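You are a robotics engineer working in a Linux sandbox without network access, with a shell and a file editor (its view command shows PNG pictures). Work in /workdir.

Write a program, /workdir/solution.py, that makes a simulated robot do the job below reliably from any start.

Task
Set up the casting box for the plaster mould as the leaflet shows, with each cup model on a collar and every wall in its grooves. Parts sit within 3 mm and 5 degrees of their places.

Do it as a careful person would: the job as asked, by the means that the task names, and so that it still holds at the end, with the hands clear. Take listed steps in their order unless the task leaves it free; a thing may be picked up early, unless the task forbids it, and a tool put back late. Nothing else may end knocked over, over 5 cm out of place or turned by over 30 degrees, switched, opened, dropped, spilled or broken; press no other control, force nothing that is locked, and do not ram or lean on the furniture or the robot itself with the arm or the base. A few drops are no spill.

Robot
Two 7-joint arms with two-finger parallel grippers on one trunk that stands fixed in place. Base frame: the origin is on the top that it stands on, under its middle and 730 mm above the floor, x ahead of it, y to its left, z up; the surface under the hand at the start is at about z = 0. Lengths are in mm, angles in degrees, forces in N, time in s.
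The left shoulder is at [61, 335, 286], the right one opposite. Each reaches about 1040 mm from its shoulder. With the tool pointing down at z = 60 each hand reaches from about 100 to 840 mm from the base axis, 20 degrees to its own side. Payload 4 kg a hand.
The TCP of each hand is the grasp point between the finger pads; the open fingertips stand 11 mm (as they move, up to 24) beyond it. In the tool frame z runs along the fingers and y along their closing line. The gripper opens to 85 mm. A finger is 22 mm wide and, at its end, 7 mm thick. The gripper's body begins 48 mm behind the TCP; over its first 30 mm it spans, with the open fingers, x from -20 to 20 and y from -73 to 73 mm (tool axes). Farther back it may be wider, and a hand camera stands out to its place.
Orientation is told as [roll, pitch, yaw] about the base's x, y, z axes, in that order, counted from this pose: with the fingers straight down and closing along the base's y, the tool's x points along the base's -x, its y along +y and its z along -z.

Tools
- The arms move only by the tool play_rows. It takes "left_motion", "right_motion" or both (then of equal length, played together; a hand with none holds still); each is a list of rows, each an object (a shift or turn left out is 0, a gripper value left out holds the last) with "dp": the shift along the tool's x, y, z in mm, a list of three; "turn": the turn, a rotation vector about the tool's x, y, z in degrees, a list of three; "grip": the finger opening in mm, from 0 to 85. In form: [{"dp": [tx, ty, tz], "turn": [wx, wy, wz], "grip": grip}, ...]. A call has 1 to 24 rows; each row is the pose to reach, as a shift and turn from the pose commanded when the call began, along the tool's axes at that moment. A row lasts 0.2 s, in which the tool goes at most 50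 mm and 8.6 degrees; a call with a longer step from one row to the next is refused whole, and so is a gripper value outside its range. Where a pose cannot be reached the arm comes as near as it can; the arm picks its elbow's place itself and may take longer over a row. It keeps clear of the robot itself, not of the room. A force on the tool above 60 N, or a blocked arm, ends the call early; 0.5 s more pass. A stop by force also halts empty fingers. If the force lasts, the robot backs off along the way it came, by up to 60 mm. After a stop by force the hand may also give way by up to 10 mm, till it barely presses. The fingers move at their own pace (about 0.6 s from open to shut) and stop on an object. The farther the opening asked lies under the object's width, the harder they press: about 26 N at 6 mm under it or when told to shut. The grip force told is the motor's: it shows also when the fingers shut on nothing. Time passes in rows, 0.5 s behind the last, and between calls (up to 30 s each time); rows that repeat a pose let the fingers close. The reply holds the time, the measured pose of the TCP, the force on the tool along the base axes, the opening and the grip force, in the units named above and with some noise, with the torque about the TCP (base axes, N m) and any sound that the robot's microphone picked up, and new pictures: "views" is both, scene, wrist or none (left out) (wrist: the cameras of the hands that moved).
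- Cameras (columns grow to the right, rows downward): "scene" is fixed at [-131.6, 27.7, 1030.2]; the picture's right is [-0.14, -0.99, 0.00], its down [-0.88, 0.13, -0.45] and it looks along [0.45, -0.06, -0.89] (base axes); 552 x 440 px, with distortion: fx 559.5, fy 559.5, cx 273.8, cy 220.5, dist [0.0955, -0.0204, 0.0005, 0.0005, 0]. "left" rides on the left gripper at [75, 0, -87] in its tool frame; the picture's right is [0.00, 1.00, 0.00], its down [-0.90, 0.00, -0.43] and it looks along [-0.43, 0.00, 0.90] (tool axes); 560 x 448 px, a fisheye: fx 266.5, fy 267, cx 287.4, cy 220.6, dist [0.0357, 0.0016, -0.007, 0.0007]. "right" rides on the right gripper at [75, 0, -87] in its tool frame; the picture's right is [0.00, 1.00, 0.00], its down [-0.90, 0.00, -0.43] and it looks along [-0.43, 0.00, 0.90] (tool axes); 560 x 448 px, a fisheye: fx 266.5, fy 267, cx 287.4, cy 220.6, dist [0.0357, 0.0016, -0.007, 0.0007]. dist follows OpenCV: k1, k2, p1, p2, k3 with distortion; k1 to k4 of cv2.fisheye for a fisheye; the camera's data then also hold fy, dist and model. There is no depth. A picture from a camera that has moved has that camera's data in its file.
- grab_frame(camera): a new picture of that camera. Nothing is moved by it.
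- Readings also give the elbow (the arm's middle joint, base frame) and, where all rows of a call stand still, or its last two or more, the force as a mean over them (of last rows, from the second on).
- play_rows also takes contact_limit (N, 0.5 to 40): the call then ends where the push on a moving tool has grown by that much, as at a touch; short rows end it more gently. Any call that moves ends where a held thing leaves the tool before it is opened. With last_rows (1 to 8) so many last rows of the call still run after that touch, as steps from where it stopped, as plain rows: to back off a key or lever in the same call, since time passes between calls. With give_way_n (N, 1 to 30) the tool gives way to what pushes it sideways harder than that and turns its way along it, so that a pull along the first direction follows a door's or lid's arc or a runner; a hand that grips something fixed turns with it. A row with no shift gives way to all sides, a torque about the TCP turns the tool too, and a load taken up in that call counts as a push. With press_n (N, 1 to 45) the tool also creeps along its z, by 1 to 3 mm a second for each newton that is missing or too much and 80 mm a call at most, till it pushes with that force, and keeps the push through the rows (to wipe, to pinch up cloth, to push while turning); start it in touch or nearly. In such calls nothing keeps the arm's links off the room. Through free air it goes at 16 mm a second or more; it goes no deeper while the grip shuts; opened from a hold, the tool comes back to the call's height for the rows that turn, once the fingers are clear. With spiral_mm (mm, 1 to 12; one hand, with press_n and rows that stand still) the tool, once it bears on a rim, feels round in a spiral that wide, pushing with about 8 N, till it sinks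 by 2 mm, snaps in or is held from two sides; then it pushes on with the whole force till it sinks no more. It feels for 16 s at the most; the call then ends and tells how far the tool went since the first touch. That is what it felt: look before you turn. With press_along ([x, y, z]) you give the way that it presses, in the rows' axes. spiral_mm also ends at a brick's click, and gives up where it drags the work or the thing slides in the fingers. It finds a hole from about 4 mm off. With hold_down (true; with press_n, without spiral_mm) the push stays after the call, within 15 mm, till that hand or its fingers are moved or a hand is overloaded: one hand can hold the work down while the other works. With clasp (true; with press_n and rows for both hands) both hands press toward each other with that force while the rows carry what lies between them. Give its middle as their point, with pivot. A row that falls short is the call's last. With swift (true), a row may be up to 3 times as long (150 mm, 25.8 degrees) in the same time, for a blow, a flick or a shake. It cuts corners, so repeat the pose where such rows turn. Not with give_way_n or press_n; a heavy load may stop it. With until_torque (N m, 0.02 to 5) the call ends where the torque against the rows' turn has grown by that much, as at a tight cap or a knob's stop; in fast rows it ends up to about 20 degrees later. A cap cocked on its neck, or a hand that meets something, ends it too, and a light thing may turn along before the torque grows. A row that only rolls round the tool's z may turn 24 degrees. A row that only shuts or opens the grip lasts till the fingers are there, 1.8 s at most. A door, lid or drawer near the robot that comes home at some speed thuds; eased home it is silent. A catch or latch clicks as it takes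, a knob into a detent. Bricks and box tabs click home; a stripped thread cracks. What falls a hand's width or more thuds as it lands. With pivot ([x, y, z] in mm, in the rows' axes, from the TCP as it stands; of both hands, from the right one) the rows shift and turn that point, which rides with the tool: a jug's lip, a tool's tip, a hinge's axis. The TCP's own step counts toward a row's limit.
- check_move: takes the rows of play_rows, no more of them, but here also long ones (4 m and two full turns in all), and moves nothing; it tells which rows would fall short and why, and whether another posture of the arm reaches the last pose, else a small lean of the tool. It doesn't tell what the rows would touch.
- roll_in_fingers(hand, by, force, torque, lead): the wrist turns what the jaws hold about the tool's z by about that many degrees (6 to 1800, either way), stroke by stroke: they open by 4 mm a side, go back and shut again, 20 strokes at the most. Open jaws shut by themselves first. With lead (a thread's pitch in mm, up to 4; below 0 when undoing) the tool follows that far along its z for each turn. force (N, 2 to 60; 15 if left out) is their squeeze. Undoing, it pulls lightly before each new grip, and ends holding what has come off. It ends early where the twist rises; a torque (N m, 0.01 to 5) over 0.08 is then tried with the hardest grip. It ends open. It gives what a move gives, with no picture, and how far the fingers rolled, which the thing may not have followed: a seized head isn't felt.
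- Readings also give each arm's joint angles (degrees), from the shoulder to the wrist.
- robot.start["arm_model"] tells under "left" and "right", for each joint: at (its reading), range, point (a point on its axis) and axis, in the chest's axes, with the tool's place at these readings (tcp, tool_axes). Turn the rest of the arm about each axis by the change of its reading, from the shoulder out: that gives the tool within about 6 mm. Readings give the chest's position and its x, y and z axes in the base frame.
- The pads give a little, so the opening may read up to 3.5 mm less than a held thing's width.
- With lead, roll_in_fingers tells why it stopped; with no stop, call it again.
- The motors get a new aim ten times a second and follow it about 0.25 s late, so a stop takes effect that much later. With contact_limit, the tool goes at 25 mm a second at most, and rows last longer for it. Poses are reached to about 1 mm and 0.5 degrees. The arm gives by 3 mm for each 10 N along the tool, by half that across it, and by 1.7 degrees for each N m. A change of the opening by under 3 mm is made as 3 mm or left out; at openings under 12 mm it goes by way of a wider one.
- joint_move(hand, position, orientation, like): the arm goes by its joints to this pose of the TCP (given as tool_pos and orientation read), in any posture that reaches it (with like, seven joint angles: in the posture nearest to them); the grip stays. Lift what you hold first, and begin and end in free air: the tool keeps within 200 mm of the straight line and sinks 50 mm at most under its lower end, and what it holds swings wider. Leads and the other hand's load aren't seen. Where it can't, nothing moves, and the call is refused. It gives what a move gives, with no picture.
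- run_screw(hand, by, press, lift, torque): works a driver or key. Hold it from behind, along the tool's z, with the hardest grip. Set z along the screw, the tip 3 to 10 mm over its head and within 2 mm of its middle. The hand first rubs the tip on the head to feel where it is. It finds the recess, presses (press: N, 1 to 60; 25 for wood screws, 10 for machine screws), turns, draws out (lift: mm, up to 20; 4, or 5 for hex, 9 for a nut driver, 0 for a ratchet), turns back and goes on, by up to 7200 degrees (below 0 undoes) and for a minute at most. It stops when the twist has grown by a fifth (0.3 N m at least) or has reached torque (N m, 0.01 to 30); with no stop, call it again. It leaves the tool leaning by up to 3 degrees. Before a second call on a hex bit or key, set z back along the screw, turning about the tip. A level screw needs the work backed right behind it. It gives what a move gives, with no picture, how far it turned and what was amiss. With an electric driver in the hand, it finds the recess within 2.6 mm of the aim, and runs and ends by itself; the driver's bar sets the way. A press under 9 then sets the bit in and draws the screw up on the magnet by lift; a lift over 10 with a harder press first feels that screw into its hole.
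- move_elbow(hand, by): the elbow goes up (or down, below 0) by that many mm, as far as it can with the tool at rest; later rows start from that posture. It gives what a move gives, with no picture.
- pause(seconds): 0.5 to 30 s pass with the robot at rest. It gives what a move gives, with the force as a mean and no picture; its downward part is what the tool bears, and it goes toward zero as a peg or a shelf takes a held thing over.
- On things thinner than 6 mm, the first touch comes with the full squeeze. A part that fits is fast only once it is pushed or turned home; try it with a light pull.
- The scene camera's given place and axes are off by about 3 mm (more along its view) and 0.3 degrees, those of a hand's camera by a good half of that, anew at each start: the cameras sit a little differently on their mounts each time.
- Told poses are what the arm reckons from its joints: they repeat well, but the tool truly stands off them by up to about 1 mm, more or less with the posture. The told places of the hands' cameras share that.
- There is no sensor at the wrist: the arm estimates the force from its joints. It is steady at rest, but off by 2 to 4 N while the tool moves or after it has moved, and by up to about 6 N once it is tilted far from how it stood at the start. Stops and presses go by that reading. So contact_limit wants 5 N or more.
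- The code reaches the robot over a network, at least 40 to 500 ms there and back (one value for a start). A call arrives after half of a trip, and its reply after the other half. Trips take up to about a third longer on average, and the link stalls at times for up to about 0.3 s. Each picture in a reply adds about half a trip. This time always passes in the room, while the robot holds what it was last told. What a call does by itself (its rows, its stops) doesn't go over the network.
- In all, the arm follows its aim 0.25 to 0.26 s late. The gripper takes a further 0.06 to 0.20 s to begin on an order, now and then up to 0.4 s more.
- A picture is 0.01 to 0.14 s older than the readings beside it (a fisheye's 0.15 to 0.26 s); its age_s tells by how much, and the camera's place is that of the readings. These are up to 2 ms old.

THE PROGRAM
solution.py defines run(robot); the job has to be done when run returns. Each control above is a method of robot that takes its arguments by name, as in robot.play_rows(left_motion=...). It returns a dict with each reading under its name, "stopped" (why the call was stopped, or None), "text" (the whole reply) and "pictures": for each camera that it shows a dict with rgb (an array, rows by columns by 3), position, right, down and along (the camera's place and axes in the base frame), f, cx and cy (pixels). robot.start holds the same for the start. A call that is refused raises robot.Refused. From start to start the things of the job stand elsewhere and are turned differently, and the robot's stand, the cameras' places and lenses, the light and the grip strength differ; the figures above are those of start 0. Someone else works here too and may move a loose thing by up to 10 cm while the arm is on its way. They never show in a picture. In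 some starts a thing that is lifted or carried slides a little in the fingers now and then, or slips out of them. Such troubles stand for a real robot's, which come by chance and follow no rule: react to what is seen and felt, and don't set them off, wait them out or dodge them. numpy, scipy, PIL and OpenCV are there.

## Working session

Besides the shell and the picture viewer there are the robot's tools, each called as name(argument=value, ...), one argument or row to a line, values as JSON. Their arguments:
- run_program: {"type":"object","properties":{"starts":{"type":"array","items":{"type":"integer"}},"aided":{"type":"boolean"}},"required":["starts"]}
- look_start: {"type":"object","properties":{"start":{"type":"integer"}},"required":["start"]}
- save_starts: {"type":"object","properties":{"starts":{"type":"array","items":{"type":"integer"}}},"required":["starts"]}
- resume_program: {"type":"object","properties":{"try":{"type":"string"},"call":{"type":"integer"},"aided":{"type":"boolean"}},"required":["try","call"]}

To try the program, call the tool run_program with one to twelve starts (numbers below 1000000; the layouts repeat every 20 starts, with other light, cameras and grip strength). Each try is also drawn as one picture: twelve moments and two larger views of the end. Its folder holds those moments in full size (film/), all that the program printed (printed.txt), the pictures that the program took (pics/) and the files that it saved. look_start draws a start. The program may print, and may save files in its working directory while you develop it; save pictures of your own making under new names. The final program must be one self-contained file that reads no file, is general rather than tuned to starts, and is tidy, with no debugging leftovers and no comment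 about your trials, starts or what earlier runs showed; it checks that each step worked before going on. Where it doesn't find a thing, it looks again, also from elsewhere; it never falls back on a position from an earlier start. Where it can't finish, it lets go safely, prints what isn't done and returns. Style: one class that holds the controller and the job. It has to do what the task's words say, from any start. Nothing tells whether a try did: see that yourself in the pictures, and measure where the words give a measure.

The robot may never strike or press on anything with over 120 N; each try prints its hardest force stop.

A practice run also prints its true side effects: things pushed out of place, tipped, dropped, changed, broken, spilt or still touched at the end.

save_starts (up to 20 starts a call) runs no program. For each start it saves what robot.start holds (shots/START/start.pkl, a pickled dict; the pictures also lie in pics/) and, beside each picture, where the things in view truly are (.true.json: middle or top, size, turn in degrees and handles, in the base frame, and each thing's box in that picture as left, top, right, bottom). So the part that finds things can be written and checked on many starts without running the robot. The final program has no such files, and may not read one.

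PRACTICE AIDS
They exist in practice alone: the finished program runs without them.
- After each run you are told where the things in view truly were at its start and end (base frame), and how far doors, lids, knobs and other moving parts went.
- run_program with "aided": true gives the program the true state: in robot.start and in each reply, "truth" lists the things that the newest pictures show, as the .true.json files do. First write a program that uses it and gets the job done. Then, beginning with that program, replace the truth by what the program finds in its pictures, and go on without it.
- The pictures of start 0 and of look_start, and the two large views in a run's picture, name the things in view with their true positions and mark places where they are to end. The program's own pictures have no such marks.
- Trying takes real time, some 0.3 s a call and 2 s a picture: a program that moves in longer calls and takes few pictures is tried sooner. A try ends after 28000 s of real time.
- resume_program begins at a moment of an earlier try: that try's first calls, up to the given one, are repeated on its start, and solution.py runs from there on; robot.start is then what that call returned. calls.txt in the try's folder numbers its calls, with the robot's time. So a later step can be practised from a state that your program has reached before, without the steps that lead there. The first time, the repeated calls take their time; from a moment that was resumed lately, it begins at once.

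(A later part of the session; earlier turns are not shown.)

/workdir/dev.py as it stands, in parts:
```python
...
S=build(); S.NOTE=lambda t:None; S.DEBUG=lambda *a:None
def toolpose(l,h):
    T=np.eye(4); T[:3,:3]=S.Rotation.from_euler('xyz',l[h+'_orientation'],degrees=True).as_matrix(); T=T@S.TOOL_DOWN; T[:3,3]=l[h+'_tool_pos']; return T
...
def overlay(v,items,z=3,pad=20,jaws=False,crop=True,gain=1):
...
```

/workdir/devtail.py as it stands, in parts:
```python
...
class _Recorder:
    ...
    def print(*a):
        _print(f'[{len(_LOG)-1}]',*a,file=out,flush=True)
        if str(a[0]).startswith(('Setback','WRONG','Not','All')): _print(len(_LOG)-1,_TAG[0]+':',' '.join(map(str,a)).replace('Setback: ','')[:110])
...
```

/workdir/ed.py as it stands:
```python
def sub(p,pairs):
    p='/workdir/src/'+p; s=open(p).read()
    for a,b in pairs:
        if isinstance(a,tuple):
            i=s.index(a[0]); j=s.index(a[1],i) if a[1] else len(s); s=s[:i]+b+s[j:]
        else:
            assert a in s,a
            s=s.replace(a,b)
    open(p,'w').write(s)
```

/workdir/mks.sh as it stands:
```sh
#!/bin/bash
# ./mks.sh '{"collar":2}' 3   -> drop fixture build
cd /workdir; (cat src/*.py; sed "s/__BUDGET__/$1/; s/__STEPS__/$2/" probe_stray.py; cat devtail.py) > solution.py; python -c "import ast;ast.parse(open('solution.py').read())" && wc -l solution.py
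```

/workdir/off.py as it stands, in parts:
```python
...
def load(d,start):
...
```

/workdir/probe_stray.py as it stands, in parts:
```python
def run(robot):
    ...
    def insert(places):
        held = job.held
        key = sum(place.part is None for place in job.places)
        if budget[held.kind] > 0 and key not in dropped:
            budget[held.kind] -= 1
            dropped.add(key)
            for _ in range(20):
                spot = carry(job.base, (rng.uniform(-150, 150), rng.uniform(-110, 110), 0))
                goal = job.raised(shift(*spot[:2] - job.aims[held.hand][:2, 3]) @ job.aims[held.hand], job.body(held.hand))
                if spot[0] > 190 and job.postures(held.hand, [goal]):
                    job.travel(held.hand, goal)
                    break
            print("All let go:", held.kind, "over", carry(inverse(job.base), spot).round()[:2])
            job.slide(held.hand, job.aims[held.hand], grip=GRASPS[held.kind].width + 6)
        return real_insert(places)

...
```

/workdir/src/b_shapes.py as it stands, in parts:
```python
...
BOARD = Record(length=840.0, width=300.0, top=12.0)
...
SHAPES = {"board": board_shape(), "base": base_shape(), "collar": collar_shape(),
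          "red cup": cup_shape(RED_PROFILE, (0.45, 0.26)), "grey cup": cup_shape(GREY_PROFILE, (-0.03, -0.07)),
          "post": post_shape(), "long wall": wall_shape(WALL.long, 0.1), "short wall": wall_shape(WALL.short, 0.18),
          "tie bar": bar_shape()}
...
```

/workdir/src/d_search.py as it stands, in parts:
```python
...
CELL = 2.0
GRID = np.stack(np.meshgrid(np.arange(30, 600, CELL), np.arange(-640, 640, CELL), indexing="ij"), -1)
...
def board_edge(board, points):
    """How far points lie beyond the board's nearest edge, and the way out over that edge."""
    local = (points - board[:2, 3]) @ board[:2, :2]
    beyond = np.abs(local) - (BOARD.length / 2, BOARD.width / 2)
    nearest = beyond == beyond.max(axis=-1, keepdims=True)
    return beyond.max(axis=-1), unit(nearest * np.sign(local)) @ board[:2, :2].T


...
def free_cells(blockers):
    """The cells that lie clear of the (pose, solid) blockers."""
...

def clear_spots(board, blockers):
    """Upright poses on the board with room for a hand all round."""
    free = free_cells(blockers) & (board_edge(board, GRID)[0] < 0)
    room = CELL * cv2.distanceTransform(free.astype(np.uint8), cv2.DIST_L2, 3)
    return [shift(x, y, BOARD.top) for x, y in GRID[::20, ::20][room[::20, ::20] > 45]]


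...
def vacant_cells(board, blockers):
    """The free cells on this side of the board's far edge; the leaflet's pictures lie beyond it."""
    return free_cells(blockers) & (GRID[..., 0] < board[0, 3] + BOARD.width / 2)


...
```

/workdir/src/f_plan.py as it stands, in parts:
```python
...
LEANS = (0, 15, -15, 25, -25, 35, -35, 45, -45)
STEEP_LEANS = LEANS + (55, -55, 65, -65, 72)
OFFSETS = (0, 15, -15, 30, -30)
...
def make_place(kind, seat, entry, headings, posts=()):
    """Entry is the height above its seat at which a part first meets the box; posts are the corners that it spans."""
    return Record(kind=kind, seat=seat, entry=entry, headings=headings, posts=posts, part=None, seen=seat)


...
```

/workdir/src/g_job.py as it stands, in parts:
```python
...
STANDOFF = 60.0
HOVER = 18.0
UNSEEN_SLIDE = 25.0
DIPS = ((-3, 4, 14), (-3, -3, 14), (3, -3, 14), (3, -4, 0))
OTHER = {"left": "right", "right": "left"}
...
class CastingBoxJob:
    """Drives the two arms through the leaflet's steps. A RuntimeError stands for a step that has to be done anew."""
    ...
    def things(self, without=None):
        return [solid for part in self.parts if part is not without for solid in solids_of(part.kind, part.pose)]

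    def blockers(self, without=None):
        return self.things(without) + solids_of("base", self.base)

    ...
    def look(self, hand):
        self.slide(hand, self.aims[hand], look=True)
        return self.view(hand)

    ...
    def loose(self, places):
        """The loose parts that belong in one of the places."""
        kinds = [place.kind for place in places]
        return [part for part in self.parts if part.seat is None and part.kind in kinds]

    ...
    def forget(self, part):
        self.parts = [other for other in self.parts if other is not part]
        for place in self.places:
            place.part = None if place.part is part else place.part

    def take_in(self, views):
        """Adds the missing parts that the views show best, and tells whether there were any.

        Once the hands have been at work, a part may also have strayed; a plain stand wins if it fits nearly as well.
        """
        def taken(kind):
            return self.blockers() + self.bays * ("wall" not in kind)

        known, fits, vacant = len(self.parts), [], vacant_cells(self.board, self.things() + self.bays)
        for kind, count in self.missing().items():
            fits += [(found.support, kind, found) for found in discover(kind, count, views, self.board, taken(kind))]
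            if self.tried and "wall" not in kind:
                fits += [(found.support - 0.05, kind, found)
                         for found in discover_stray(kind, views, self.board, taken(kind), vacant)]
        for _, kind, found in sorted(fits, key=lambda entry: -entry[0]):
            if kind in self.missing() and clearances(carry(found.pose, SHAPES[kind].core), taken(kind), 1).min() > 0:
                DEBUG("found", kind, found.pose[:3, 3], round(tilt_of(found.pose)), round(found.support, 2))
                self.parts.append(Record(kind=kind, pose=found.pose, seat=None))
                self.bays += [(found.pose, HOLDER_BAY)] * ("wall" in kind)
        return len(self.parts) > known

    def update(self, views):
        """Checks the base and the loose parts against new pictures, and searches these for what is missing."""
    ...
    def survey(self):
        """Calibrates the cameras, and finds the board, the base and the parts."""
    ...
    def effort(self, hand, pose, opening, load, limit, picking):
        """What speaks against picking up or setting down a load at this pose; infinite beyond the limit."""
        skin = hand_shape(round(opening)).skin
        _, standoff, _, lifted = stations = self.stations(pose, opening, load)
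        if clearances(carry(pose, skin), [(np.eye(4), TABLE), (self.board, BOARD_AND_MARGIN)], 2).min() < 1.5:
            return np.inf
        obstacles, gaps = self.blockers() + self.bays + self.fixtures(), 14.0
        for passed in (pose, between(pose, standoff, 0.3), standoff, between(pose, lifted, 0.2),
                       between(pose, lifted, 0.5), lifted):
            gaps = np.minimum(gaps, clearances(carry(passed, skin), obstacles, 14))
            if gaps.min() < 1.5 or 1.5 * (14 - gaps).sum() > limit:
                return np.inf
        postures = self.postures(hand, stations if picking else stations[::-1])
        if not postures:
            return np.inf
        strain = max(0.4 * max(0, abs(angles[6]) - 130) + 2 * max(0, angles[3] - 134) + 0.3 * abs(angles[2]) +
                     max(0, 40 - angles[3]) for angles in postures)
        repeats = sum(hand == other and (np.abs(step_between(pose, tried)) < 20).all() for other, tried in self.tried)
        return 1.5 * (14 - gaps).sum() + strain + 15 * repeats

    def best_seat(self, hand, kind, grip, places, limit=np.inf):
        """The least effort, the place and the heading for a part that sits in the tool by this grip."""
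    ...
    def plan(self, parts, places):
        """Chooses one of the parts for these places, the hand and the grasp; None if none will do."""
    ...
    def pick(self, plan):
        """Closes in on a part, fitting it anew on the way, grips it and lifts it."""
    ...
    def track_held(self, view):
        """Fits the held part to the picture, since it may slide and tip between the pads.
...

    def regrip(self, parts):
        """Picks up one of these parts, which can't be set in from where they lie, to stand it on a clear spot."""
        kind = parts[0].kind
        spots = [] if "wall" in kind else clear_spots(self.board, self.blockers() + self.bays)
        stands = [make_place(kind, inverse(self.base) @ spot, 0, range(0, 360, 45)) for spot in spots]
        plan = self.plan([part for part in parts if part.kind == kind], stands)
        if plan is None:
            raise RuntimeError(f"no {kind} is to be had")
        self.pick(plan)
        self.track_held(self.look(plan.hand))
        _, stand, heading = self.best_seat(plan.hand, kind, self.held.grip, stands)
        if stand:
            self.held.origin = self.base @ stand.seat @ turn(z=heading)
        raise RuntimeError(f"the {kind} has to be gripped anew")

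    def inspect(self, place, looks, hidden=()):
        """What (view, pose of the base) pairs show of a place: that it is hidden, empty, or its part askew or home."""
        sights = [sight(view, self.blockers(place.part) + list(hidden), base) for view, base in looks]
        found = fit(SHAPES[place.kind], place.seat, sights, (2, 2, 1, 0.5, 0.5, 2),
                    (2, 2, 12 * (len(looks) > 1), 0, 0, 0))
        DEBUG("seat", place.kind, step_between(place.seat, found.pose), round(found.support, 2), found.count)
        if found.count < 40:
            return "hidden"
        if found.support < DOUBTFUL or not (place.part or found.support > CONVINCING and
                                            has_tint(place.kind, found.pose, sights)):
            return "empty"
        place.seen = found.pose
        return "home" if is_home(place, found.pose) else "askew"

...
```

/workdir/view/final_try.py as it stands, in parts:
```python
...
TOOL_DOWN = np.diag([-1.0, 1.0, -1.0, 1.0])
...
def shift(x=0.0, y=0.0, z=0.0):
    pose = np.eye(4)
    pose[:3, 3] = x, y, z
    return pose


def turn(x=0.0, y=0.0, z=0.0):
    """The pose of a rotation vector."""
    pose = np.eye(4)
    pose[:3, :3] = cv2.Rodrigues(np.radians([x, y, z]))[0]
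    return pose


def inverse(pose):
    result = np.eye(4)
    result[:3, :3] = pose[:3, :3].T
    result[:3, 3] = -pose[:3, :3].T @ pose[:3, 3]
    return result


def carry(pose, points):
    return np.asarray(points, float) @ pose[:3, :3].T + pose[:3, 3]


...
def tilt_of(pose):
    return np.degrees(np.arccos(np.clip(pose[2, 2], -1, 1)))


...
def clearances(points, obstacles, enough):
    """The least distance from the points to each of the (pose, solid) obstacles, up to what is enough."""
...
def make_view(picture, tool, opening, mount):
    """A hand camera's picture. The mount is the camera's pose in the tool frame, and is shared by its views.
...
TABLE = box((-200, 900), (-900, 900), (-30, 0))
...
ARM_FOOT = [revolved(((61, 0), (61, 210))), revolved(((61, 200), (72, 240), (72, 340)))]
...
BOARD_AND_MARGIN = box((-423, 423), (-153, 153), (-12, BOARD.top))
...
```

View /workdir/view/b.png

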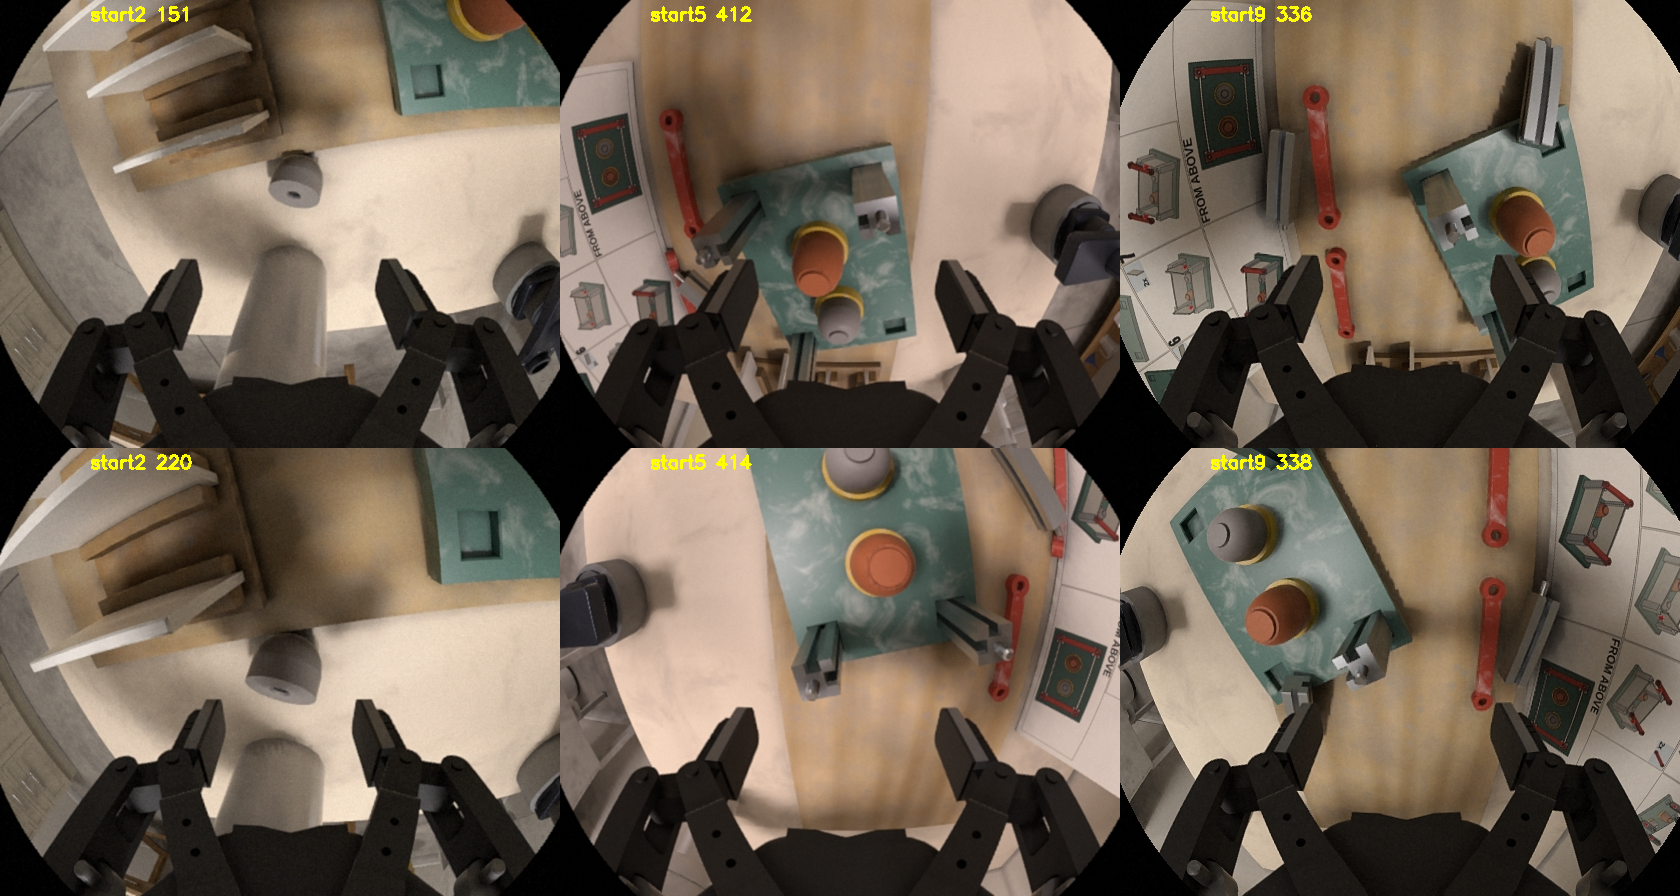

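```bash
cd /workdir && sed -n 1,45p src/e_arm.py; grep -n "def fixtures" -B4 -A8 src/g_job.py
```

```text
# ---------------------------------------------------------------- the arms and the room

WRIST = 310.0
TABLE = box((-200, 900), (-900, 900), (-30, 0))
MAST = [revolved(((53, 0), (53, 85))), box((-70, 84), (-28, 28), (78, 105)), revolved(((22, 100), (22, 1000)), 5),
        box((-600, 0), (-15, 15), (0, 1000))]
ARM_FOOT = [revolved(((61, 0), (61, 210))), revolved(((61, 200), (72, 240), (72, 340)))]
HOLDER_BAY = box(*HOLDER.bay)
BOARD_AND_MARGIN = box((-423, 423), (-153, 153), (-12, BOARD.top))
SHELF = box((55, 400), (-900, 900), (616, 1000), [(-1, 0, -0.4), (-1, 0, -1), (-0.4, 0, -1)])
BRACKETS = [box((55, 400), ys, (592, 1000), [(-1, 0, -1)]) for ys in ((-900, -420), (420, 900))]
UPRIGHTS = [box((130, 400), ys, (0, 1000)) for ys in ((-900, -730), (490, 900))]
LEAFLET = solid([(x, y, z) for x, z in ((160, 0), (310, 265), (400, 265), (400, 0)) for y in (-250, 250)])
IDLE_HAND = box((-70, 105), (-85, 85), (-350, 25))


def make_arm(start, hand):
    model = start["arm_model"][hand]
    chest, tool = shift(*start["chest position"]), shift(*model["tcp"])
    chest[:3, :3], tool[:3, :3] = np.transpose(start["chest axes"]), np.transpose(model["tool_axes"])
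    return Record(at=np.array(model["at"]), points=carry(chest, model["point"]), limits=np.array(model["range"]),
                  axes=unit(np.array(model["axis"]) @ chest[:3, :3].T), tool=chest @ tool)


def forward(arm, angles):
    """The tool's pose at these joint angles, and a point and the axis of each joint."""
    pose, points, axes = np.eye(4), [], []
    for point, axis, angle in zip(arm.points, arm.axes, angles - arm.at):
        points.append(carry(pose, point))
        axes.append(pose[:3, :3] @ axis)
        joint = turn(*(axis * angle))
        joint[:3, 3] = point - joint[:3, :3] @ point
        pose = pose @ joint
    return pose @ arm.tool, np.array(points), np.array(axes)


def reach(arm, goal, angles, free):
    """The joint angles near the given ones that take the tool to the goal by the free joints, or None."""
    angles = np.array(angles, float)
    for _ in range(20):
        tool, points, axes = forward(arm, angles)
        error = np.r_[goal[:3, 3] - tool[:3, 3], WRIST * np.radians(rotation_of(goal @ inverse(tool)))]
        if np.linalg.norm(error) < 0.3:
54-    def room(self):
55-        frame = shift(*self.board[:2, 3])
56-        return [(frame, body) for body in (SHELF, *BRACKETS, *UPRIGHTS, LEAFLET)] + [(np.eye(4), body) for body in MAST]
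57-
58:    def fixtures(self):
59-        return self.room() + [(shift(*arm.points[0, :2]), body) for arm in self.arms.values() for body in ARM_FOOT]
60-
61-    def things(self, without=None):
62-        return [solid for part in self.parts if part is not without for solid in solids_of(part.kind, part.pose)]
63-
64-    def blockers(self, without=None):
65-        return self.things(without) + solids_of("base", self.base)
66-
```

```bash
cd /workdir && python - <<'EOF'
from ed import sub
sub('g_job.py',[
('''    def fixtures(self):
        return self.room() + [(shift(*arm.points[0, :2]), body) for arm in self.arms.values() for body in ARM_FOOT]
''','''    def feet(self):
        return [(shift(*arm.points[0, :2]), body) for arm in self.arms.values() for body in ARM_FOOT]

    def fixtures(self):
        return self.room() + self.feet()
'''),
('''            return self.blockers() + self.bays * ("wall" not in kind)''','''            return self.blockers() + self.feet() + self.bays * ("wall" not in kind)'''),
('''        known, fits, vacant = len(self.parts), [], vacant_cells(self.board, self.things() + self.bays)''',
 '''        known, fits, vacant = len(self.parts), [], vacant_cells(self.board, self.things() + self.feet() + self.bays)'''),
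('''        if clearances(carry(pose, skin), [(np.eye(4), TABLE), (self.board, BOARD_AND_MARGIN)], 2).min() < 1.5:
''','''        ground = [(np.eye(4), TABLE), (self.board, BOARD_AND_MARGIN)]
        if tilt_of(pose @ TOOL_DOWN) > STEEPEST or clearances(carry(pose, skin), ground, 2).min() < 1.5:
'''),
('HOVER = 18.0\n','HOVER = 18.0\nSTEEPEST = 75.0\n'),
(('    def regrip(self, parts):','    def inspect('),
'''    def regrip(self, parts):
        """Picks up one of these parts, which can't be set in from where they lie, to be put back on a clear spot."""
        kind = parts[0].kind
        for stands in stands_for(kind, self.board, self.base, self.blockers() + self.bays):
            if plan := self.plan([part for part in parts if part.kind == kind], stands):
                self.pick(plan)
                self.track_held(self.look(plan.hand))
                _, stand, heading = self.best_seat(plan.hand, kind, self.held.grip, stands)
                if stand:
                    self.held.origin = self.base @ stand.seat @ turn(z=heading)
                raise RuntimeError(f"the {kind} has to be gripped anew")
        for part in parts:
            self.forget(part)
        raise RuntimeError(f"no {kind} is to be had")

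'''),
])
sub('d_search.py',[
('''def clear_spots(board, blockers):
    """Upright poses on the board with room for a hand all round."""
    free = free_cells(blockers) & (board_edge(board, GRID)[0] < 0)
    room = CELL * cv2.distanceTransform(free.astype(np.uint8), cv2.DIST_L2, 3)
    return [shift(x, y, BOARD.top) for x, y in GRID[::20, ::20][room[::20, ::20] > 45]]
''','''def clear_spots(board, blockers, radius):
    """Upright poses on the board with this much room all round."""
    free = free_cells(blockers) & (board_edge(board, GRID)[0] < 0)
    room = CELL * cv2.distanceTransform(free.astype(np.uint8), cv2.DIST_L2, 3)
    return [shift(x, y, BOARD.top) for x, y in GRID[::20, ::20][room[::20, ::20] > radius]]
'''),
('(55, -55, 65, -65, 72)','(55, -55, 65, -65, 72, 90, -90)') ,
]) if 'STEEP_LEANS' in open('/workdir/src/d_search.py').read() else None
EOF
grep -n "STEEP_LEANS =\|def clear_spots\|def make_places\|def seat_of" src/*.py
```

```text
src/d_search.py:160:def clear_spots(board, blockers):
src/f_plan.py:24:STEEP_LEANS = LEANS + (55, -55, 65, -65, 72)
src/f_plan.py:45:def make_places():
src/f_plan.py:63:def seat_of(place):
```

```bash
cd /workdir && python - <<'EOF'
from ed import sub
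sub('d_search.py',[
('''def clear_spots(board, blockers):
    """Upright poses on the board with room for a hand all round."""''','''def clear_spots(board, blockers, radius):
    """Upright poses on the board with this much room all round."""'''),
('room[::20, ::20] > 45','room[::20, ::20] > radius'),
])
sub('f_plan.py',[
('(55, -55, 65, -65, 72)','(55, -55, 65, -65, 72, 90, -90)'),
('def seat_of(place):','''def stands_for(kind, board, base, blockers):
    """Places on clear spots of the board: first those to stand a part up, then those to lay it down handier."""
    form = SHAPES[kind]
    if "wall" not in kind:
        yield [make_place(kind, inverse(base) @ spot, 0, range(0, 360, 45))
               for spot in clear_spots(board, blockers, 45)]
    if form.fallen:
        yield [make_place(kind, inverse(base) @ spot @ turn(z=yaw) @ form.fallen.pose, 0,
                          range(0, 360, form.period or 15))
               for spot in clear_spots(board, blockers, 65) for yaw in (90, -90)]


def seat_of(place):'''),
])
EOF
cat > t45.py <<'EOF'
# plan the regrip offline for the leftover posts of runs/040
from dev import *
import types,time
for d,lying in (('040_start5',[(S.shift(471,109,25)@S.turn(z=y)@S.shift(-48.5,0,0)@S.turn(y=90)) for y in (-140,40)]),
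                ('040_start9',[S.shift(270,-71.2,51)@S.turn(z=-101)@S.turn(y=104), S.shift(507,-31,25)@S.turn(z=94)@S.shift(-48.5,0,0)@S.turn(y=90)])):
    L=pickle.load(open(f'runs/{d}/log.pkl','rb'))
    J=S.CastingBoxJob(types.SimpleNamespace(start=L[0],Refused=Exception)); V=[]
    for l in L[1:]:
        for h,p in l.get('pictures',{}).items():
            if h=='scene': continue
            ll=l if h+'_orientation' in l else L[0]
            V.append(S.make_view(p,toolpose(ll,h),ll[h+'_grip_width'],J.mounts[h]))
        if len(V)>=11: break
    del L
    it=iter(V); J.glance=lambda h:next(it); J.look_from=lambda *a:next(it); J.search=lambda s:None; J.survey()
    for place in J.places[:6]:
        part=J.loose([place])[0]; part.seat=place.seat; part.pose=J.base@place.seat; place.part=part
    ps=J.loose(J.steps[2]); J.forget(ps[1])
    for pose in lying:
        ps[0].pose=pose
        for k,stands in enumerate(S.stands_for('post',J.board,J.base,J.blockers()+J.bays)):
            t=time.time(); plan=J.plan([ps[0]],stands)
            print(d,pose[:3,3],k,len(stands),plan and (plan.hand,plan.way.style,round(plan.cost)),round(time.time()-t,1))
EOF
python t45.py
```

```text
040_start5 [508.15 140.18  25.  ] 0 26 ('left', (-65, 0, 0), 64) 0.6
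040_start5 [508.15 140.18  25.  ] 1 38 ('left', (-65, 0, 0), 66) 1.5
040_start5 [433.85  77.82  25.  ] 0 26 None 0.4
040_start5 [433.85  77.82  25.  ] 1 38 None 0.4
040_start9 [270.  -71.2  51. ] 0 27 ('left', (72, 0, 180), 88) 2.8
040_start9 [270.  -71.2  51. ] 1 34 ('left', (72, 0, 180), 88) 5.5
040_start9 [510.38 -79.38  25.  ] 0 30 None 0.5
040_start9 [510.38 -79.38  25.  ] 1 38 None 1.0
```

```bash
cd /workdir && cat > t45.py <<'EOF'
from dev import *
import types,time
d='040_start9'
L=pickle.load(open(f'runs/{d}/log.pkl','rb'))
J=S.CastingBoxJob(types.SimpleNamespace(start=L[0],Refused=Exception)); V=[]
for n,l in enumerate(L):
    if n==0 or 32<n<326: continue
    for h,p in l.get('pictures',{}).items():
        if h=='scene': continue
        ll=l if h+'_orientation' in l else L[0]
        V.append(S.make_view(p,toolpose(ll,h),ll[h+'_grip_width'],J.mounts[h])); V[-1].n=n; V[-1].rgb=p['rgb']
del L
it=iter(V); J.glance=lambda h:next(it); J.look_from=lambda *a:next(it); J.search=lambda s:None; J.survey()
for place in J.places[:4]+[p for p in J.steps[2] if (J.base@p.seat)[0,3]>255]:
    part=J.loose([place])[0]; part.seat=place.seat; part.pose=J.base@place.seat; place.part=part
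for p in J.loose(J.steps[2]): J.forget(p)
J.tried=[('left',np.eye(4))]; S.DEBUG=print
vs=[v for v in V if v.n>326]; J.update(vs[:2]); J.update(vs[-4:]); S.DEBUG=lambda *a:None
for part in J.loose(J.steps[2]):
    print(part.pose)
    for k,stands in enumerate(S.stands_for('post',J.board,J.base,J.blockers()+J.bays)):
        t=time.time(); plan=J.plan([part],stands)
        print(k,len(stands),plan and (plan.hand,plan.way.style,round(plan.cost)),round(time.time()-t,1))
ims=[overlay(v,[('post',p.pose,J.blockers(p)) for p in J.loose(J.steps[2])],z=2,crop=False) for v in vs[-2:]]
cv2.imwrite('view/a.png',np.hstack(ims)[...,::-1])
EOF
python t45.py | cut -c1-200
```

```text
base [-0.24 -0.34  0.37 -0.04 -0.22  0.07] 0.8 1487
stray post [(array([ 261., -117.,   39.]), 104, np.float64(0.82), 178), (array([506., -37.,  26.]), 90, np.float64(0.72), 356)]
found post [270.01 -71.24  51.02] 104 0.82
found post [494.33 -84.27  26.74] 90 0.72
base [ 0.07 -0.06 -0.05  0.03 -0.02 -0.01] 0.82 2862
[[  0.97   0.14  -0.18 269.82]
 [ -0.13  -0.27  -0.95 -71.26]
 [ -0.18   0.95  -0.24  50.68]
 [  0.     0.     0.     1.  ]]
0 28 None 1.8
1 34 ('right', (90, 0, 90), 92) 1.6
[[ -0.97  -0.01   0.24 494.31]
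 [  0.24   0.01   0.97 -84.19]
 [ -0.01   1.    -0.01  27.15]
 [  0.     0.     0.     1.  ]]
0 28 None 0.3
1 34 None 0.3
```

```bash
cd /workdir && python - <<'EOF'
s=open('probe_stray.py').read()
s=s.replace('''spot = carry(job.base, (rng.uniform(-150, 150), rng.uniform(-110, 110), 0))''','''share = max(0.0, rng.uniform(-0.5, 1))
                spot = (1 - share) * job.aims[held.hand][:3, 3] + share * (job.base @ places[0].seat)[:3, 3]
                if share == 0:
                    break''')
s=s.replace('''"over", carry(inverse(job.base), spot).round()[:2])''','''"at", spot.round()[:2], round(share, 1))''')
open('probe_stray.py','w').write(s)
EOF
./mks.sh '{"collar":1,"red cup":1,"grey cup":1,"post":4}' 3
```

```text
1790 solution.py
```

run_program(
  starts=[0,3,7,12],
)

```text
start 0: the program ran to its end; ended at 1028 s after 269 calls; force stops 0; side effects: mould post was dropped, not set down; mould post was dropped, not set down; mould model grey was dropped, not set down; mould model brown was dropped, not set down; picture: runs/041_start0/film.png
truly, at the start (base frame, mm): casting base middle [248.0, -34.0, 35.0], turned -6.0 degrees; model collar middle [281.0, -218.0, 19.0], turned 13.0 degrees; cup model middle [283.0, -420.0, 38.0], turned -70.0 degrees; model collar middle [155.0, -293.0, 7.0], turned -102.0 degrees; cup model middle [350.0, -405.0, 32.0], turned -90.0 degrees; corner post middle [350.0, -230.0, 68.0], turned -98.0 degrees; corner post middle [350.0, -315.0, 68.0], turned -93.0 degrees; corner post middle [435.0, -230.0, 68.0], turned 2.0 degrees; corner post middle [435.0, -315.0, 68.0], turned 7.0 degrees; long wall middle [435.0, 255.0, 66.0], turned -90.0 degrees; long wall middle [375.0, 255.0, 66.0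], turned -90.0 degrees; short wall middle [315.0, 255.0, 66.0], turned -90.0 degrees; short wall middle [255.0, 255.0, 66.0], turned -90.0 degrees; tie bar middle [465.0, 75.0, 19.0], turned -92.0 degrees; tie bar middle [492.0, -130.0, 19.0], turned -83.0 degrees; wall holder middle [345.0, 255.0, 28.0], turned -90.0 degrees
truly, at the end (base frame, mm): casting base middle [248.0, -34.0, 35.0], turned -6.0 degrees; model collar middle [288.0, -39.0, 38.0], turned -144.0 degrees; cup model middle [207.0, -29.0, 69.0], turned -67.0 degrees; model collar middle [207.0, -29.0, 37.0], turned -63.0 degrees; cup model middle [288.0, -39.0, 65.0], turned 174.0 degrees; corner post middle [461.0, -336.0, 25.0], turned -14.0 degrees; corner post middle [351.0, 15.0, 77.0], turned 174.0 degrees; corner post middle [435.0, -230.0, 68.0], turned 2.0 degrees; corner post middle [338.0, -104.0, 76.0], turned 83.0 degrees; long wall middle [435.0, 255.0, 66.0], turned -90.0 degrees; long wall middle [375.0, 255.0, 66.0], turned -90.0 degrees; short wall middle [315.0, 255.0, 66.0], turned -90.0 degrees; short wall middle [255.0, 255.0, 66.0], turned -90.0 degrees; tie bar middle [465.0, 75.0, 19.0], turned -92.0 degrees; tie bar middle [492.0, -130.0, 19.0], turned -83.0 degrees; blue t-shirt middle [328.0, -626.0, 32.0], its own corners (two of the hem, then the upper outer ends) [[249.0, -630.0, 1.0], [321.0, -622.0, 1.0], [378.0, -724.0, 1.0], [274.0, -549.0, 1.0]], the middle of its top edge [412.0, -648.0, 5.0], 20% lying open
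37 grip collar: All let go: collar at [ 277. -208.] 0.0
38 grip collar: the collar has slipped out of the fingers.
99 grip grey cup: All let go: grey cup at [ 350. -405.] 0.0
100 grip grey cup: the grey cup has slipped out of the fingers.
138 grip red cup: All let go: red cup at [207. -34.] 1.0
139 grip red cup: the red cup has slipped out of the fingers.
152 approach post: the post has moved.
168 grip post: All let go: post at [ 350. -129.] 0.4
169 grip post: the post has slipped out of the fingers.
198 approach post: the post has moved.
214 grip post: All let go: post at [ 404. -244.] 0.3
215 grip post: the post has slipped out of the fingers.
240 release post: no post is to be had.
254 grip post: the post has to be gripped anew.
263 put back: the right hand fell short: stopped in row 5 (right hand): the arm was blocked; the commanded pose is now the m
264 recover: the right hand fell short: stopped in row 3 (right hand): the arm was blocked (forearm on something outside); 
265 recover: the right hand fell short: stopped in row 3 (right hand): the arm was blocked (forearm on something outside); 
266 recover: the right hand fell short: stopped in row 3 (right hand): the arm was blocked (forearm on something outside); 
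269 recover: Not done: post, post, long wall, long wall, short wall, short wall, tie bar, tie bar.
real 1037 cpu 349 calls 270 pics 92

start 3: the program ran to its end; ended at 955 s after 246 calls; force stops 0; side effects: mould post was dropped, not set down; mould model brown was dropped, not set down; mould model grey was dropped, not set down; mould post was dropped, not set down; picture: runs/041_start3/film.png
truly, at the start (base frame, mm): casting base middle [211.0, -79.0, 36.0], turned 58.0 degrees; model collar middle [383.0, -474.0, 19.0], turned 157.0 degrees; cup model middle [138.0, -440.0, 32.0], turned -85.0 degrees; model collar middle [233.0, -382.0, 19.0], turned 93.0 degrees; cup model middle [301.0, -463.0, 32.0], turned -90.0 degrees; corner post middle [300.0, -288.0, 68.0], turned -98.0 degrees; corner post middle [300.0, -373.0, 68.0], turned -93.0 degrees; corner post middle [385.0, -288.0, 68.0], turned 2.0 degrees; corner post middle [385.0, -373.0, 68.0], turned 7.0 degrees; long wall middle [384.0, 197.0, 66.0], turned -90.0 degrees; long wall middle [324.0, 197.0, 66.0], turned -90.0 degrees; short wall middle [264.0, 197.0, 66.0], turned -90.0 degrees; short wall middle [204.0, 197.0, 66.0], turned -90.0 degrees; tie bar middle [414.0, 18.0, 19.0], turned -92.0 degrees; tie bar middle [415.0, -162.0, 19.0], turned -88.0 degrees; mould board middle [310.0, -93.0, 6.0], turned -90.0 degrees
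truly, at the end (base frame, mm): casting base middle [211.0, -79.0, 36.0], turned 58.0 degrees; model collar middle [233.0, -44.0, 39.0], turned 6.0 degrees; cup model middle [189.0, -113.0, 72.0], turned -3.0 degrees; model collar middle [189.0, -113.0, 39.0], turned -118.0 degrees; cup model middle [232.0, -44.0, 66.0], turned -57.0 degrees; corner post middle [346.0, -170.0, 25.0], turned -162.0 degrees; corner post middle [314.0, -28.0, 77.0], turned 148.0 degrees; corner post middle [262.0, -118.0, 45.0], turned -24.0 degrees; corner post middle [385.0, -373.0, 68.0], turned 7.0 degrees; long wall middle [384.0, 197.0, 66.0], turned -90.0 degrees; long wall middle [324.0, 197.0, 66.0], turned -90.0 degrees; short wall middle [264.0, 197.0, 66.0], turned -90.0 degrees; short wall middle [204.0, 197.0, 66.0], turned -90.0 degrees; tie bar middle [414.0, 18.0, 19.0], turned -92.0 degrees; tie bar middle [417.0, -163.0, 19.0], turned -88.0 degrees; blue t-shirt middle [278.0, -676.0, 32.0], its own corners (two of the hem, then the upper outer ends) [[199.0, -680.0, 1.0], [271.0, -672.0, 1.0], [328.0, -774.0, 1.0], [224.0, -599.0, 1.0]], the middle of its top edge [362.0, -698.0, 5.0], 20% lying open
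34 grip collar: All let go: collar at [ 382. -473.] 0.0
35 grip collar: the collar has slipped out of the fingers.
102 grip grey cup: All let go: grey cup at [ 297. -455.] 0.0
103 grip grey cup: the grey cup has slipped out of the fingers.
141 grip red cup: All let go: red cup at [ 142. -445.] 0.0
142 grip red cup: the red cup has slipped out of the fingers.
183 grip post: All let go: post at [ 308. -105.] 0.7
184 grip post: the post has slipped out of the fingers.
192 approach post: a post is not where it was.
226 grip post: All let go: post at [257. -50.] 0.7
227 grip post: the post has slipped out of the fingers.
232 search: no post is to be had.
236 search: no post is to be had.
240 search: no post is to be had.
244 search: no post is to be had.
246 search: Not done: post, post, post, long wall, long wall, short wall, short wall, tie bar, tie bar.
real 1026 cpu 379 calls 247 pics 87

start 7: the program ran to its end; ended at 1569 s after 439 calls; force stops 0; side effects: mould model brown was dropped, not set down; mould model grey was dropped, not set down; mould post was dropped, not set down; mould post was dropped, not set down; mould post was dropped, not set down; picture: runs/041_start7/film.png
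truly, at the start (base frame, mm): casting base middle [258.0, -50.0, 35.0], turned -1.0 degrees; model collar middle [260.0, -230.0, 19.0], turned -90.0 degrees; cup model middle [258.0, -431.0, 38.0], turned -170.0 degrees; model collar middle [222.0, -327.0, 19.0], turned -16.0 degrees; cup model middle [435.0, -389.0, 32.0], turned 105.0 degrees; corner post middle [350.0, -230.0, 68.0], turned -98.0 degrees; corner post middle [350.0, -315.0, 68.0], turned -93.0 degrees; corner post middle [435.0, -230.0, 68.0], turned 2.0 degrees; corner post middle [435.0, -315.0, 68.0], turned 7.0 degrees; long wall middle [435.0, 255.0, 66.0], turned -90.0 degrees; long wall middle [375.0, 255.0, 66.0], turned -90.0 degrees; short wall middle [315.0, 255.0, 66.0], turned -90.0 degrees; short wall middle [255.0, 255.0, 66.0], turned -90.0 degrees; tie bar middle [393.0, 124.0, 19.0], turned -173.0 degrees; tie bar middle [488.0, -257.0, 19.0], turned 80.0 degrees; mould board middle [360.0, -35.0, 6.0], turned -90.0 degrees
truly, at the end (base frame, mm): casting base middle [258.0, -50.0, 35.0], turned -1.0 degrees; model collar middle [216.0, -49.0, 37.0], turned 104.0 degrees; cup model middle [216.0, -49.0, 70.0], turned -99.0 degrees; model collar middle [299.0, -50.0, 38.0], turned -17.0 degrees; cup model middle [298.0, -50.0, 65.0], turned 30.0 degrees; corner post middle [354.0, -111.0, 76.0], turned 89.0 degrees; corner post middle [356.0, 8.0, 77.0], turned 179.0 degrees; corner post middle [159.0, -108.0, 74.0], turned -1.0 degrees; corner post middle [160.0, 12.0, 74.0], turned -91.0 degrees; long wall middle [435.0, 255.0, 66.0], turned -90.0 degrees; long wall middle [375.0, 255.0, 66.0], turned -90.0 degrees; short wall middle [315.0, 255.0, 66.0], turned -90.0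 degrees; short wall middle [255.0, 255.0, 66.0], turned -90.0 degrees; tie bar middle [393.0, 124.0, 19.0], turned -173.0 degrees; tie bar middle [488.0, -257.0, 19.0], turned 80.0 degrees; blue t-shirt middle [328.0, -626.0, 32.0], its own corners (two of the hem, then the upper outer ends) [[249.0, -630.0, 1.0], [321.0, -622.0, 1.0], [377.0, -724.0, 1.0], [273.0, -549.0, 1.0]], the middle of its top edge [412.0, -648.0, 5.0], 20% lying open
28 approach collar: the collar is not where it was.
44 grip collar: All let go: collar at [ 227. -328.] 0.0
45 grip collar: the collar has slipped out of the fingers.
113 grip grey cup: All let go: grey cup at [246. -94.] 0.9
114 grip grey cup: the grey cup has slipped out of the fingers.
159 grip red cup: All let go: red cup at [ 255. -384.] 0.1
160 grip red cup: the red cup has slipped out of the fingers.
200 grip post: All let go: post at [ 350. -230.] 0.0
201 grip post: the post has slipped out of the fingers.
236 grip post: All let go: post at [ 354. -134.] 0.8
237 grip post: the post has slipped out of the fingers.
255 grip post: the post has to be gripped anew.
305 grip post: All let go: post at [ 302. -154.] 0.5
306 grip post: the post has slipped out of the fingers.
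341 grip post: All let go: post at [ 293. -165.] 0.5
342 grip post: the post has slipped out of the fingers.
361 grip post: the post has to be gripped anew.
392 grip post: the post has to be gripped anew.
439 check: All parts are in their places.
real 1572 cpu 620 calls 440 pics 143

start 12: the program ran to its end; ended at 1141 s after 200 calls; force stops 0; side effects: none; picture: runs/041_start12/film.png
truly, at the start (base frame, mm): casting base middle [316.0, 12.0, 36.0], turned -90.0 degrees; model collar middle [262.0, -201.0, 19.0], turned 101.0 degrees; cup model middle [173.0, -359.0, 26.0], turned 142.0 degrees; model collar middle [270.0, -339.0, 19.0], turned 165.0 degrees; cup model middle [381.0, -340.0, 32.0], turned -63.0 degrees; corner post middle [347.0, -183.0, 68.0], turned -98.0 degrees; corner post middle [348.0, -268.0, 68.0], turned -93.0 degrees; corner post middle [432.0, -183.0, 68.0], turned 2.0 degrees; corner post middle [433.0, -268.0, 68.0], turned 7.0 degrees; long wall middle [428.0, 302.0, 66.0], turned -90.0 degrees; long wall middle [368.0, 302.0, 66.0], turned -90.0 degrees; short wall middle [308.0, 301.0, 66.0], turned -90.0 degrees; short wall middle [248.0, 301.0, 66.0], turned -90.0 degrees; tie bar middle [460.0, 123.0, 19.0], turned -92.0 degrees; tie bar middle [448.0, -39.0, 19.0], turned -82.0 degrees; wall holder middle [338.0, 302.0, 28.0], turned -90.0 degrees
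truly, at the end (base frame, mm): casting base middle [316.0, 12.0, 36.0], turned -90.0 degrees; model collar middle [316.0, -30.0, 39.0], turned 101.0 degrees; cup model middle [316.0, 53.0, 72.0], turned -97.0 degrees; model collar middle [316.0, 53.0, 39.0], turned -84.0 degrees; cup model middle [336.0, -226.0, 35.0], turned -135.0 degrees; corner post middle [347.0, -183.0, 68.0], turned -98.0 degrees; corner post middle [279.0, -266.0, 25.0], turned -92.0 degrees; corner post middle [432.0, -183.0, 68.0], turned 2.0 degrees; corner post middle [435.0, -267.0, 68.0], turned 3.0 degrees; long wall middle [428.0, 302.0, 66.0], turned -90.0 degrees; long wall middle [368.0, 302.0, 66.0], turned -90.0 degrees; short wall middle [308.0, 301.0, 66.0], turned -90.0 degrees; short wall middle [248.0, 301.0, 66.0], turned -90.0 degrees; tie bar middle [460.0, 123.0, 19.0], turned -92.0 degrees; tie bar middle [448.0, -39.0, 19.0], turned -82.0 degrees; blue t-shirt middle [328.0, -576.0, 32.0], its own corners (two of the hem, then the upper outer ends) [[249.0, -580.0, 1.0], [321.0, -572.0, 1.0], [377.0, -674.0, 1.0], [273.0, -499.0, 1.0]], the middle of its top edge [412.0, -598.0, 5.0], 20% lying open
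35 grip collar: All let go: collar at [ 273. -339.] 0.0
36 grip collar: the collar has slipped out of the fingers.
98 grip grey cup: All let go: grey cup at [ 368. -259.] 0.2
99 grip grey cup: the grey cup has slipped out of the fingers.
127 release red cup: no grey cup is to be had.
167 check: no grey cup is to be had.
179 check: no grey cup is to be had.
194 check: no grey cup is to be had.
198 search: no grey cup is to be had.
200 search: Not done: grey cup, post, post, post, post, long wall, long wall, short wall, short wall, tie bar, tie bar.
real 1374 cpu 704 calls 201 pics 73
```

```bash
cd /workdir && python - <<'EOF'
from dev import *
L=pickle.load(open('runs/041_start0/log.pkl','rb'))
for k in range(250,270):
    l=L[k]
    if 'right_tool_pos' in l: print(k,l['tag'],l['call'][0],np.array(l['right_tool_pos']).round(),np.array(l['right_orientation']).round(),np.array(l['right_joint angles']).round(),np.array(l['right_elbow']).round(),np.array(l['right_wrist_force']).round(),(l['stopped'] or '')[:110])
    else: print(k,l['tag'],l['call'][0],l.get('refused',''),l.get('text','')[:200])
EOF
ls runs/041_start0/film; sed -n 45,129p src/e_arm.py
```

```text
250 approach post play_rows [ 356. -157.   47.] [  3. -15. -77.] [ 46.  34.   4. 122.  25.  31.  38.] [ 228. -163.  634.] [ 0. -1.  0.] 
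251 grip post play_rows [ 356. -157.   47.] [  3. -15. -77.] [ 46.  34.   4. 122.  25.  31.  38.] [ 228. -163.  634.] [ 1. -1.  0.] 
252 grip post play_rows [ 357. -156.   72.] [  3. -16. -77.] [ 45.  31.   3. 121.  24.  36.  40.] [ 215. -180.  647.] [ 1. -0. -2.] 
253 grip post play_rows [ 356. -157.  188.] [  3. -16. -77.] [ 44.  17.   0. 113.  18.  57.  49.] [ 152. -249.  688.] [-1. -1. -3.] 
254 grip post play_rows [ 356. -157.  187.] [  3. -16. -77.] [ 44.  17.   0. 113.  18.  57.  49.] [ 153. -249.  688.] [-0. -1. -3.] 
255 put back joint_move [ 371. -259.  202.] [-20. -13. -81.] [ 28.  25.  11. 101.   5.  76.  76.] [ 218. -251.  668.] [ 0.  0. -2.] 
256 put back joint_move [ 330. -309.  308.] [ -45.   60. -108.] [-35.  36. -10.  96. -29. 108. 129.] [ 260. -478.  625.] [ 0. -1. -4.] 
257 put back joint_move [ 430. -422.  232.] [  0.  74. -90.] [-47.  51.  -0.  87. -43. 105. 152.] [ 280. -572.  550.] [-0. -4. -4.] 
258 put back play_rows [ 430. -422.  128.] [  0.  74. -90.] [-51.  63.  -8.  86. -38.  94. 155.] [ 291. -625.  477.] [ 1. -1. -4.] 
259 put back play_rows [ 430. -422.  107.] [  0.  74. -90.] [-51.  66.  -8.  85. -38.  93. 156.] [ 296. -632.  460.] [ 1. -1. -2.] stopped in row 12 (right hand): the force on the tool changed by as much as was asked; the commanded pose now 
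260 put back play_rows [ 430. -422.  107.] [  0.  74. -90.] [-51.  66.  -8.  85. -37.  93. 156.] [ 296. -632.  460.] [ 0. -0. -1.] stopped in row 3 (right hand): the force on the tool changed by as much as was asked; the commanded pose now l
261 put back play_rows [ 430. -422.  107.] [ -0.  75. -90.] [-51.  66.  -8.  85. -37.  93. 156.] [ 295. -633.  459.] [ 0. -1. -1.] stopped in row 3 (right hand): the force on the tool changed by as much as was asked; the commanded pose now l
262 put back play_rows [ 430. -422.  107.] [ -0.  74. -90.] [-51.  66.  -8.  85. -37.  93. 156.] [ 295. -632.  461.] [ 1. -1. -2.] 
263 put back play_rows [ 430. -465.  119.] [ -0.  74. -90.] [-54.  66.  -8.  78. -35.  99. 153.] [ 284. -643.  455.] [-1. -2. -1.] stopped in row 5 (right hand): the arm was blocked; the commanded pose is now the measured one
264 recover play_rows [ 428. -464.  123.] [ -2.  75. -91.] [-54.  66.  -8.  78. -35. 100. 152.] [ 284. -644.  455.] [ 1. -2. -2.] stopped in row 3 (right hand): the arm was blocked (forearm on something outside); the commanded pose is now t
265 recover play_rows [ 426. -462.  127.] [ -3.  76. -92.] [-54.  67.  -9.  78. -35. 100. 152.] [ 281. -646.  453.] [-0. -4. -3.] stopped in row 3 (right hand): the arm was blocked (forearm on something outside); the commanded pose is now t
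266 recover play_rows [ 425. -462.  131.] [ -4.  76. -93.] [-54.  67.  -9.  78. -35. 101. 151.] [ 280. -647.  453.] [ 2. -2. -3.] stopped in row 3 (right hand): the arm was blocked (forearm on something outside); the commanded pose is now t
267 recover play_rows [ 425. -461.  190.] [ -4.  76. -93.] [-57.  61. -14.  79. -34. 103. 146.] [ 255. -640.  493.] [ 1. -2. -2.] 
268 recover joint_move [ 291. -496.  196.] [  0.  -0. -95.] [-43.   6.  -8. 124.   1.  50. 120.] [  87. -362.  705.] [ 2. -2. -1.] 
269 recover joint_move [ 290. -520.  190.] [   0.    0. -100.] [-40.   8.  -0. 122.  -0.  50. 120.] [ 101. -372.  702.] [ 1. -0. -1.] 
00_0s.png
01_30s.png
02_61s.png
03_89s.png
04_153s.png
05_224s.png
06_309s.png
07_392s.png
08_527s.png
09_671s.png
10_832s.png
11_1028s.png
        if np.linalg.norm(error) < 0.3:
            angles[6] = (angles[6] + 180) % 360 - 180
            return angles if ((angles > arm.limits[:, 0] + 3) & (angles < arm.limits[:, 1] - 3)).all() else None
        rates = np.hstack([np.cross(axes, tool[:3, 3] - points), WRIST * axes]).T[:, free]
        step = np.degrees(np.linalg.solve(rates.T @ rates + 25 * np.eye(len(free)), rates.T @ error))
        angles[free] += step * min(1.0, 25 / np.abs(step).max())
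    return None


def elbow_up(arm, goal, swivel):
    """The joint angles that reach the goal with the elbow up and swivelled so far, or None."""
    toward = carry(goal, (0, 0, -WRIST)) - arm.points[1]
    angles = np.array([arm.axes[0, 2] * np.degrees(np.arctan2(toward[1], toward[0])), 20, swivel, 110, 0, 50, 0])
    tool, _, axes = forward(arm, angles)
    angles[6] = yaw_of(inverse(tool) @ goal) * np.sign(axes[6] @ tool[:3, 2])
    angles = reach(arm, goal, angles, [0, 1, 3, 4, 5, 6])
    return angles if angles is not None and angles[5] > 10 and abs(angles[4]) < 100 else None


def link_clearances(arm, angles, obstacles):
    """How far the upper arm, the forearm and the wrist keep from each of the obstacles."""
    tool, points, axes = forward(arm, angles)
    upper_arm = np.vstack([np.linspace(points[2], points[3], 6), points[3] + np.outer((-40, -20, 25), axes[3])])
    links = ((upper_arm, 59), (np.linspace(points[3], points[5], 14), 47),
             (np.linspace(points[5], carry(tool, (0, 0, -200)), 6), 49))
    return np.min([clearances(line, obstacles, radius + 30) - radius for line, radius in links], axis=0)


def follow(arm, angles, path, obstacles):
    """The joint angles while the tool slides along a path; None where a link would come close to an obstacle."""
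    passed = [angles]
    for start, end in zip(path[:1] + path, path):
        for share in np.linspace(0, 1, int(np.linalg.norm((end - start)[:3, 3]) / 35) + 2)[1:]:
            passed.append(reach(arm, between(start, end, share), passed[-1], list(range(7))))
            if passed[-1] is None or link_clearances(arm, passed[-1], obstacles).min() < 8:
                return None
    return passed


def join(start, end, is_clear):
    """Grows a tree of clear legs from each end, and gives the joint angles along the first path that joins them."""
    def nearest(tree, angles):
        return min(tree, key=lambda path: np.linalg.norm(path[-1] - angles))

    if is_clear(start, end):
        return [start, end]
    chance, trees = np.random.default_rng(0), ([[start]], [[end]])
    for attempt in range(1500):
        side = attempt % 2
        aim = start + chance.uniform(-0.1, 1.1) * (end - start) + chance.normal(0, 8 + attempt / 25, 7)
        path = nearest(trees[side], aim)
        step = path[-1] + (aim - path[-1]) * min(1.0, chance.uniform(8, 40) / np.abs(aim - path[-1]).max())
        if is_clear(path[-1], step):
            trees[side].append(path + [step])
            other = nearest(trees[1 - side], step)
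            if is_clear(step, other[-1]):
                return (path + [step] + other[::-1])[::1 - 2 * side]
    return None


def route(start, end, margins):
    """The joint angles to pass through so that the margins, a function of them, hold up on the way; or None.

    A margin that is short at one of the ends has to grow with the distance from that end.
    """
    shortfalls = [margins(angles) - 2 for angles in (start, end)]

    def holds(angles):
        needed = [short + 1.5 * np.abs(angles - at)[:6].max() for short, at in zip(shortfalls, (start, end))]
        return (margins(angles) >= np.min(needed, axis=0, initial=0.0)).all()

    def is_clear(here, there):
        passed = np.linspace(there, here, int(np.abs(there - here).max() / 5) + 2, endpoint=False)
        return all(map(holds, [*passed[::4], *np.delete(passed, np.s_[::4], axis=0)]))

    path, way = join(start, end, is_clear), []
    while path and len(path) > 1:
        skip = next((index for index in range(len(path) - 1, 1, -1) if is_clear(path[0], path[index])), 1)
        way += list(np.linspace(path[0], path[skip], int(np.abs(path[skip] - path[0])[:4].max() / 70) + 2)[1:])
        path = path[skip:]
    return way or None


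def tool_pose(x, y, z, yaw=0.0, pitch=0.0):
    return shift(x, y, z) @ turn(z=yaw) @ turn(y=pitch) @ TOOL_DOWN
```

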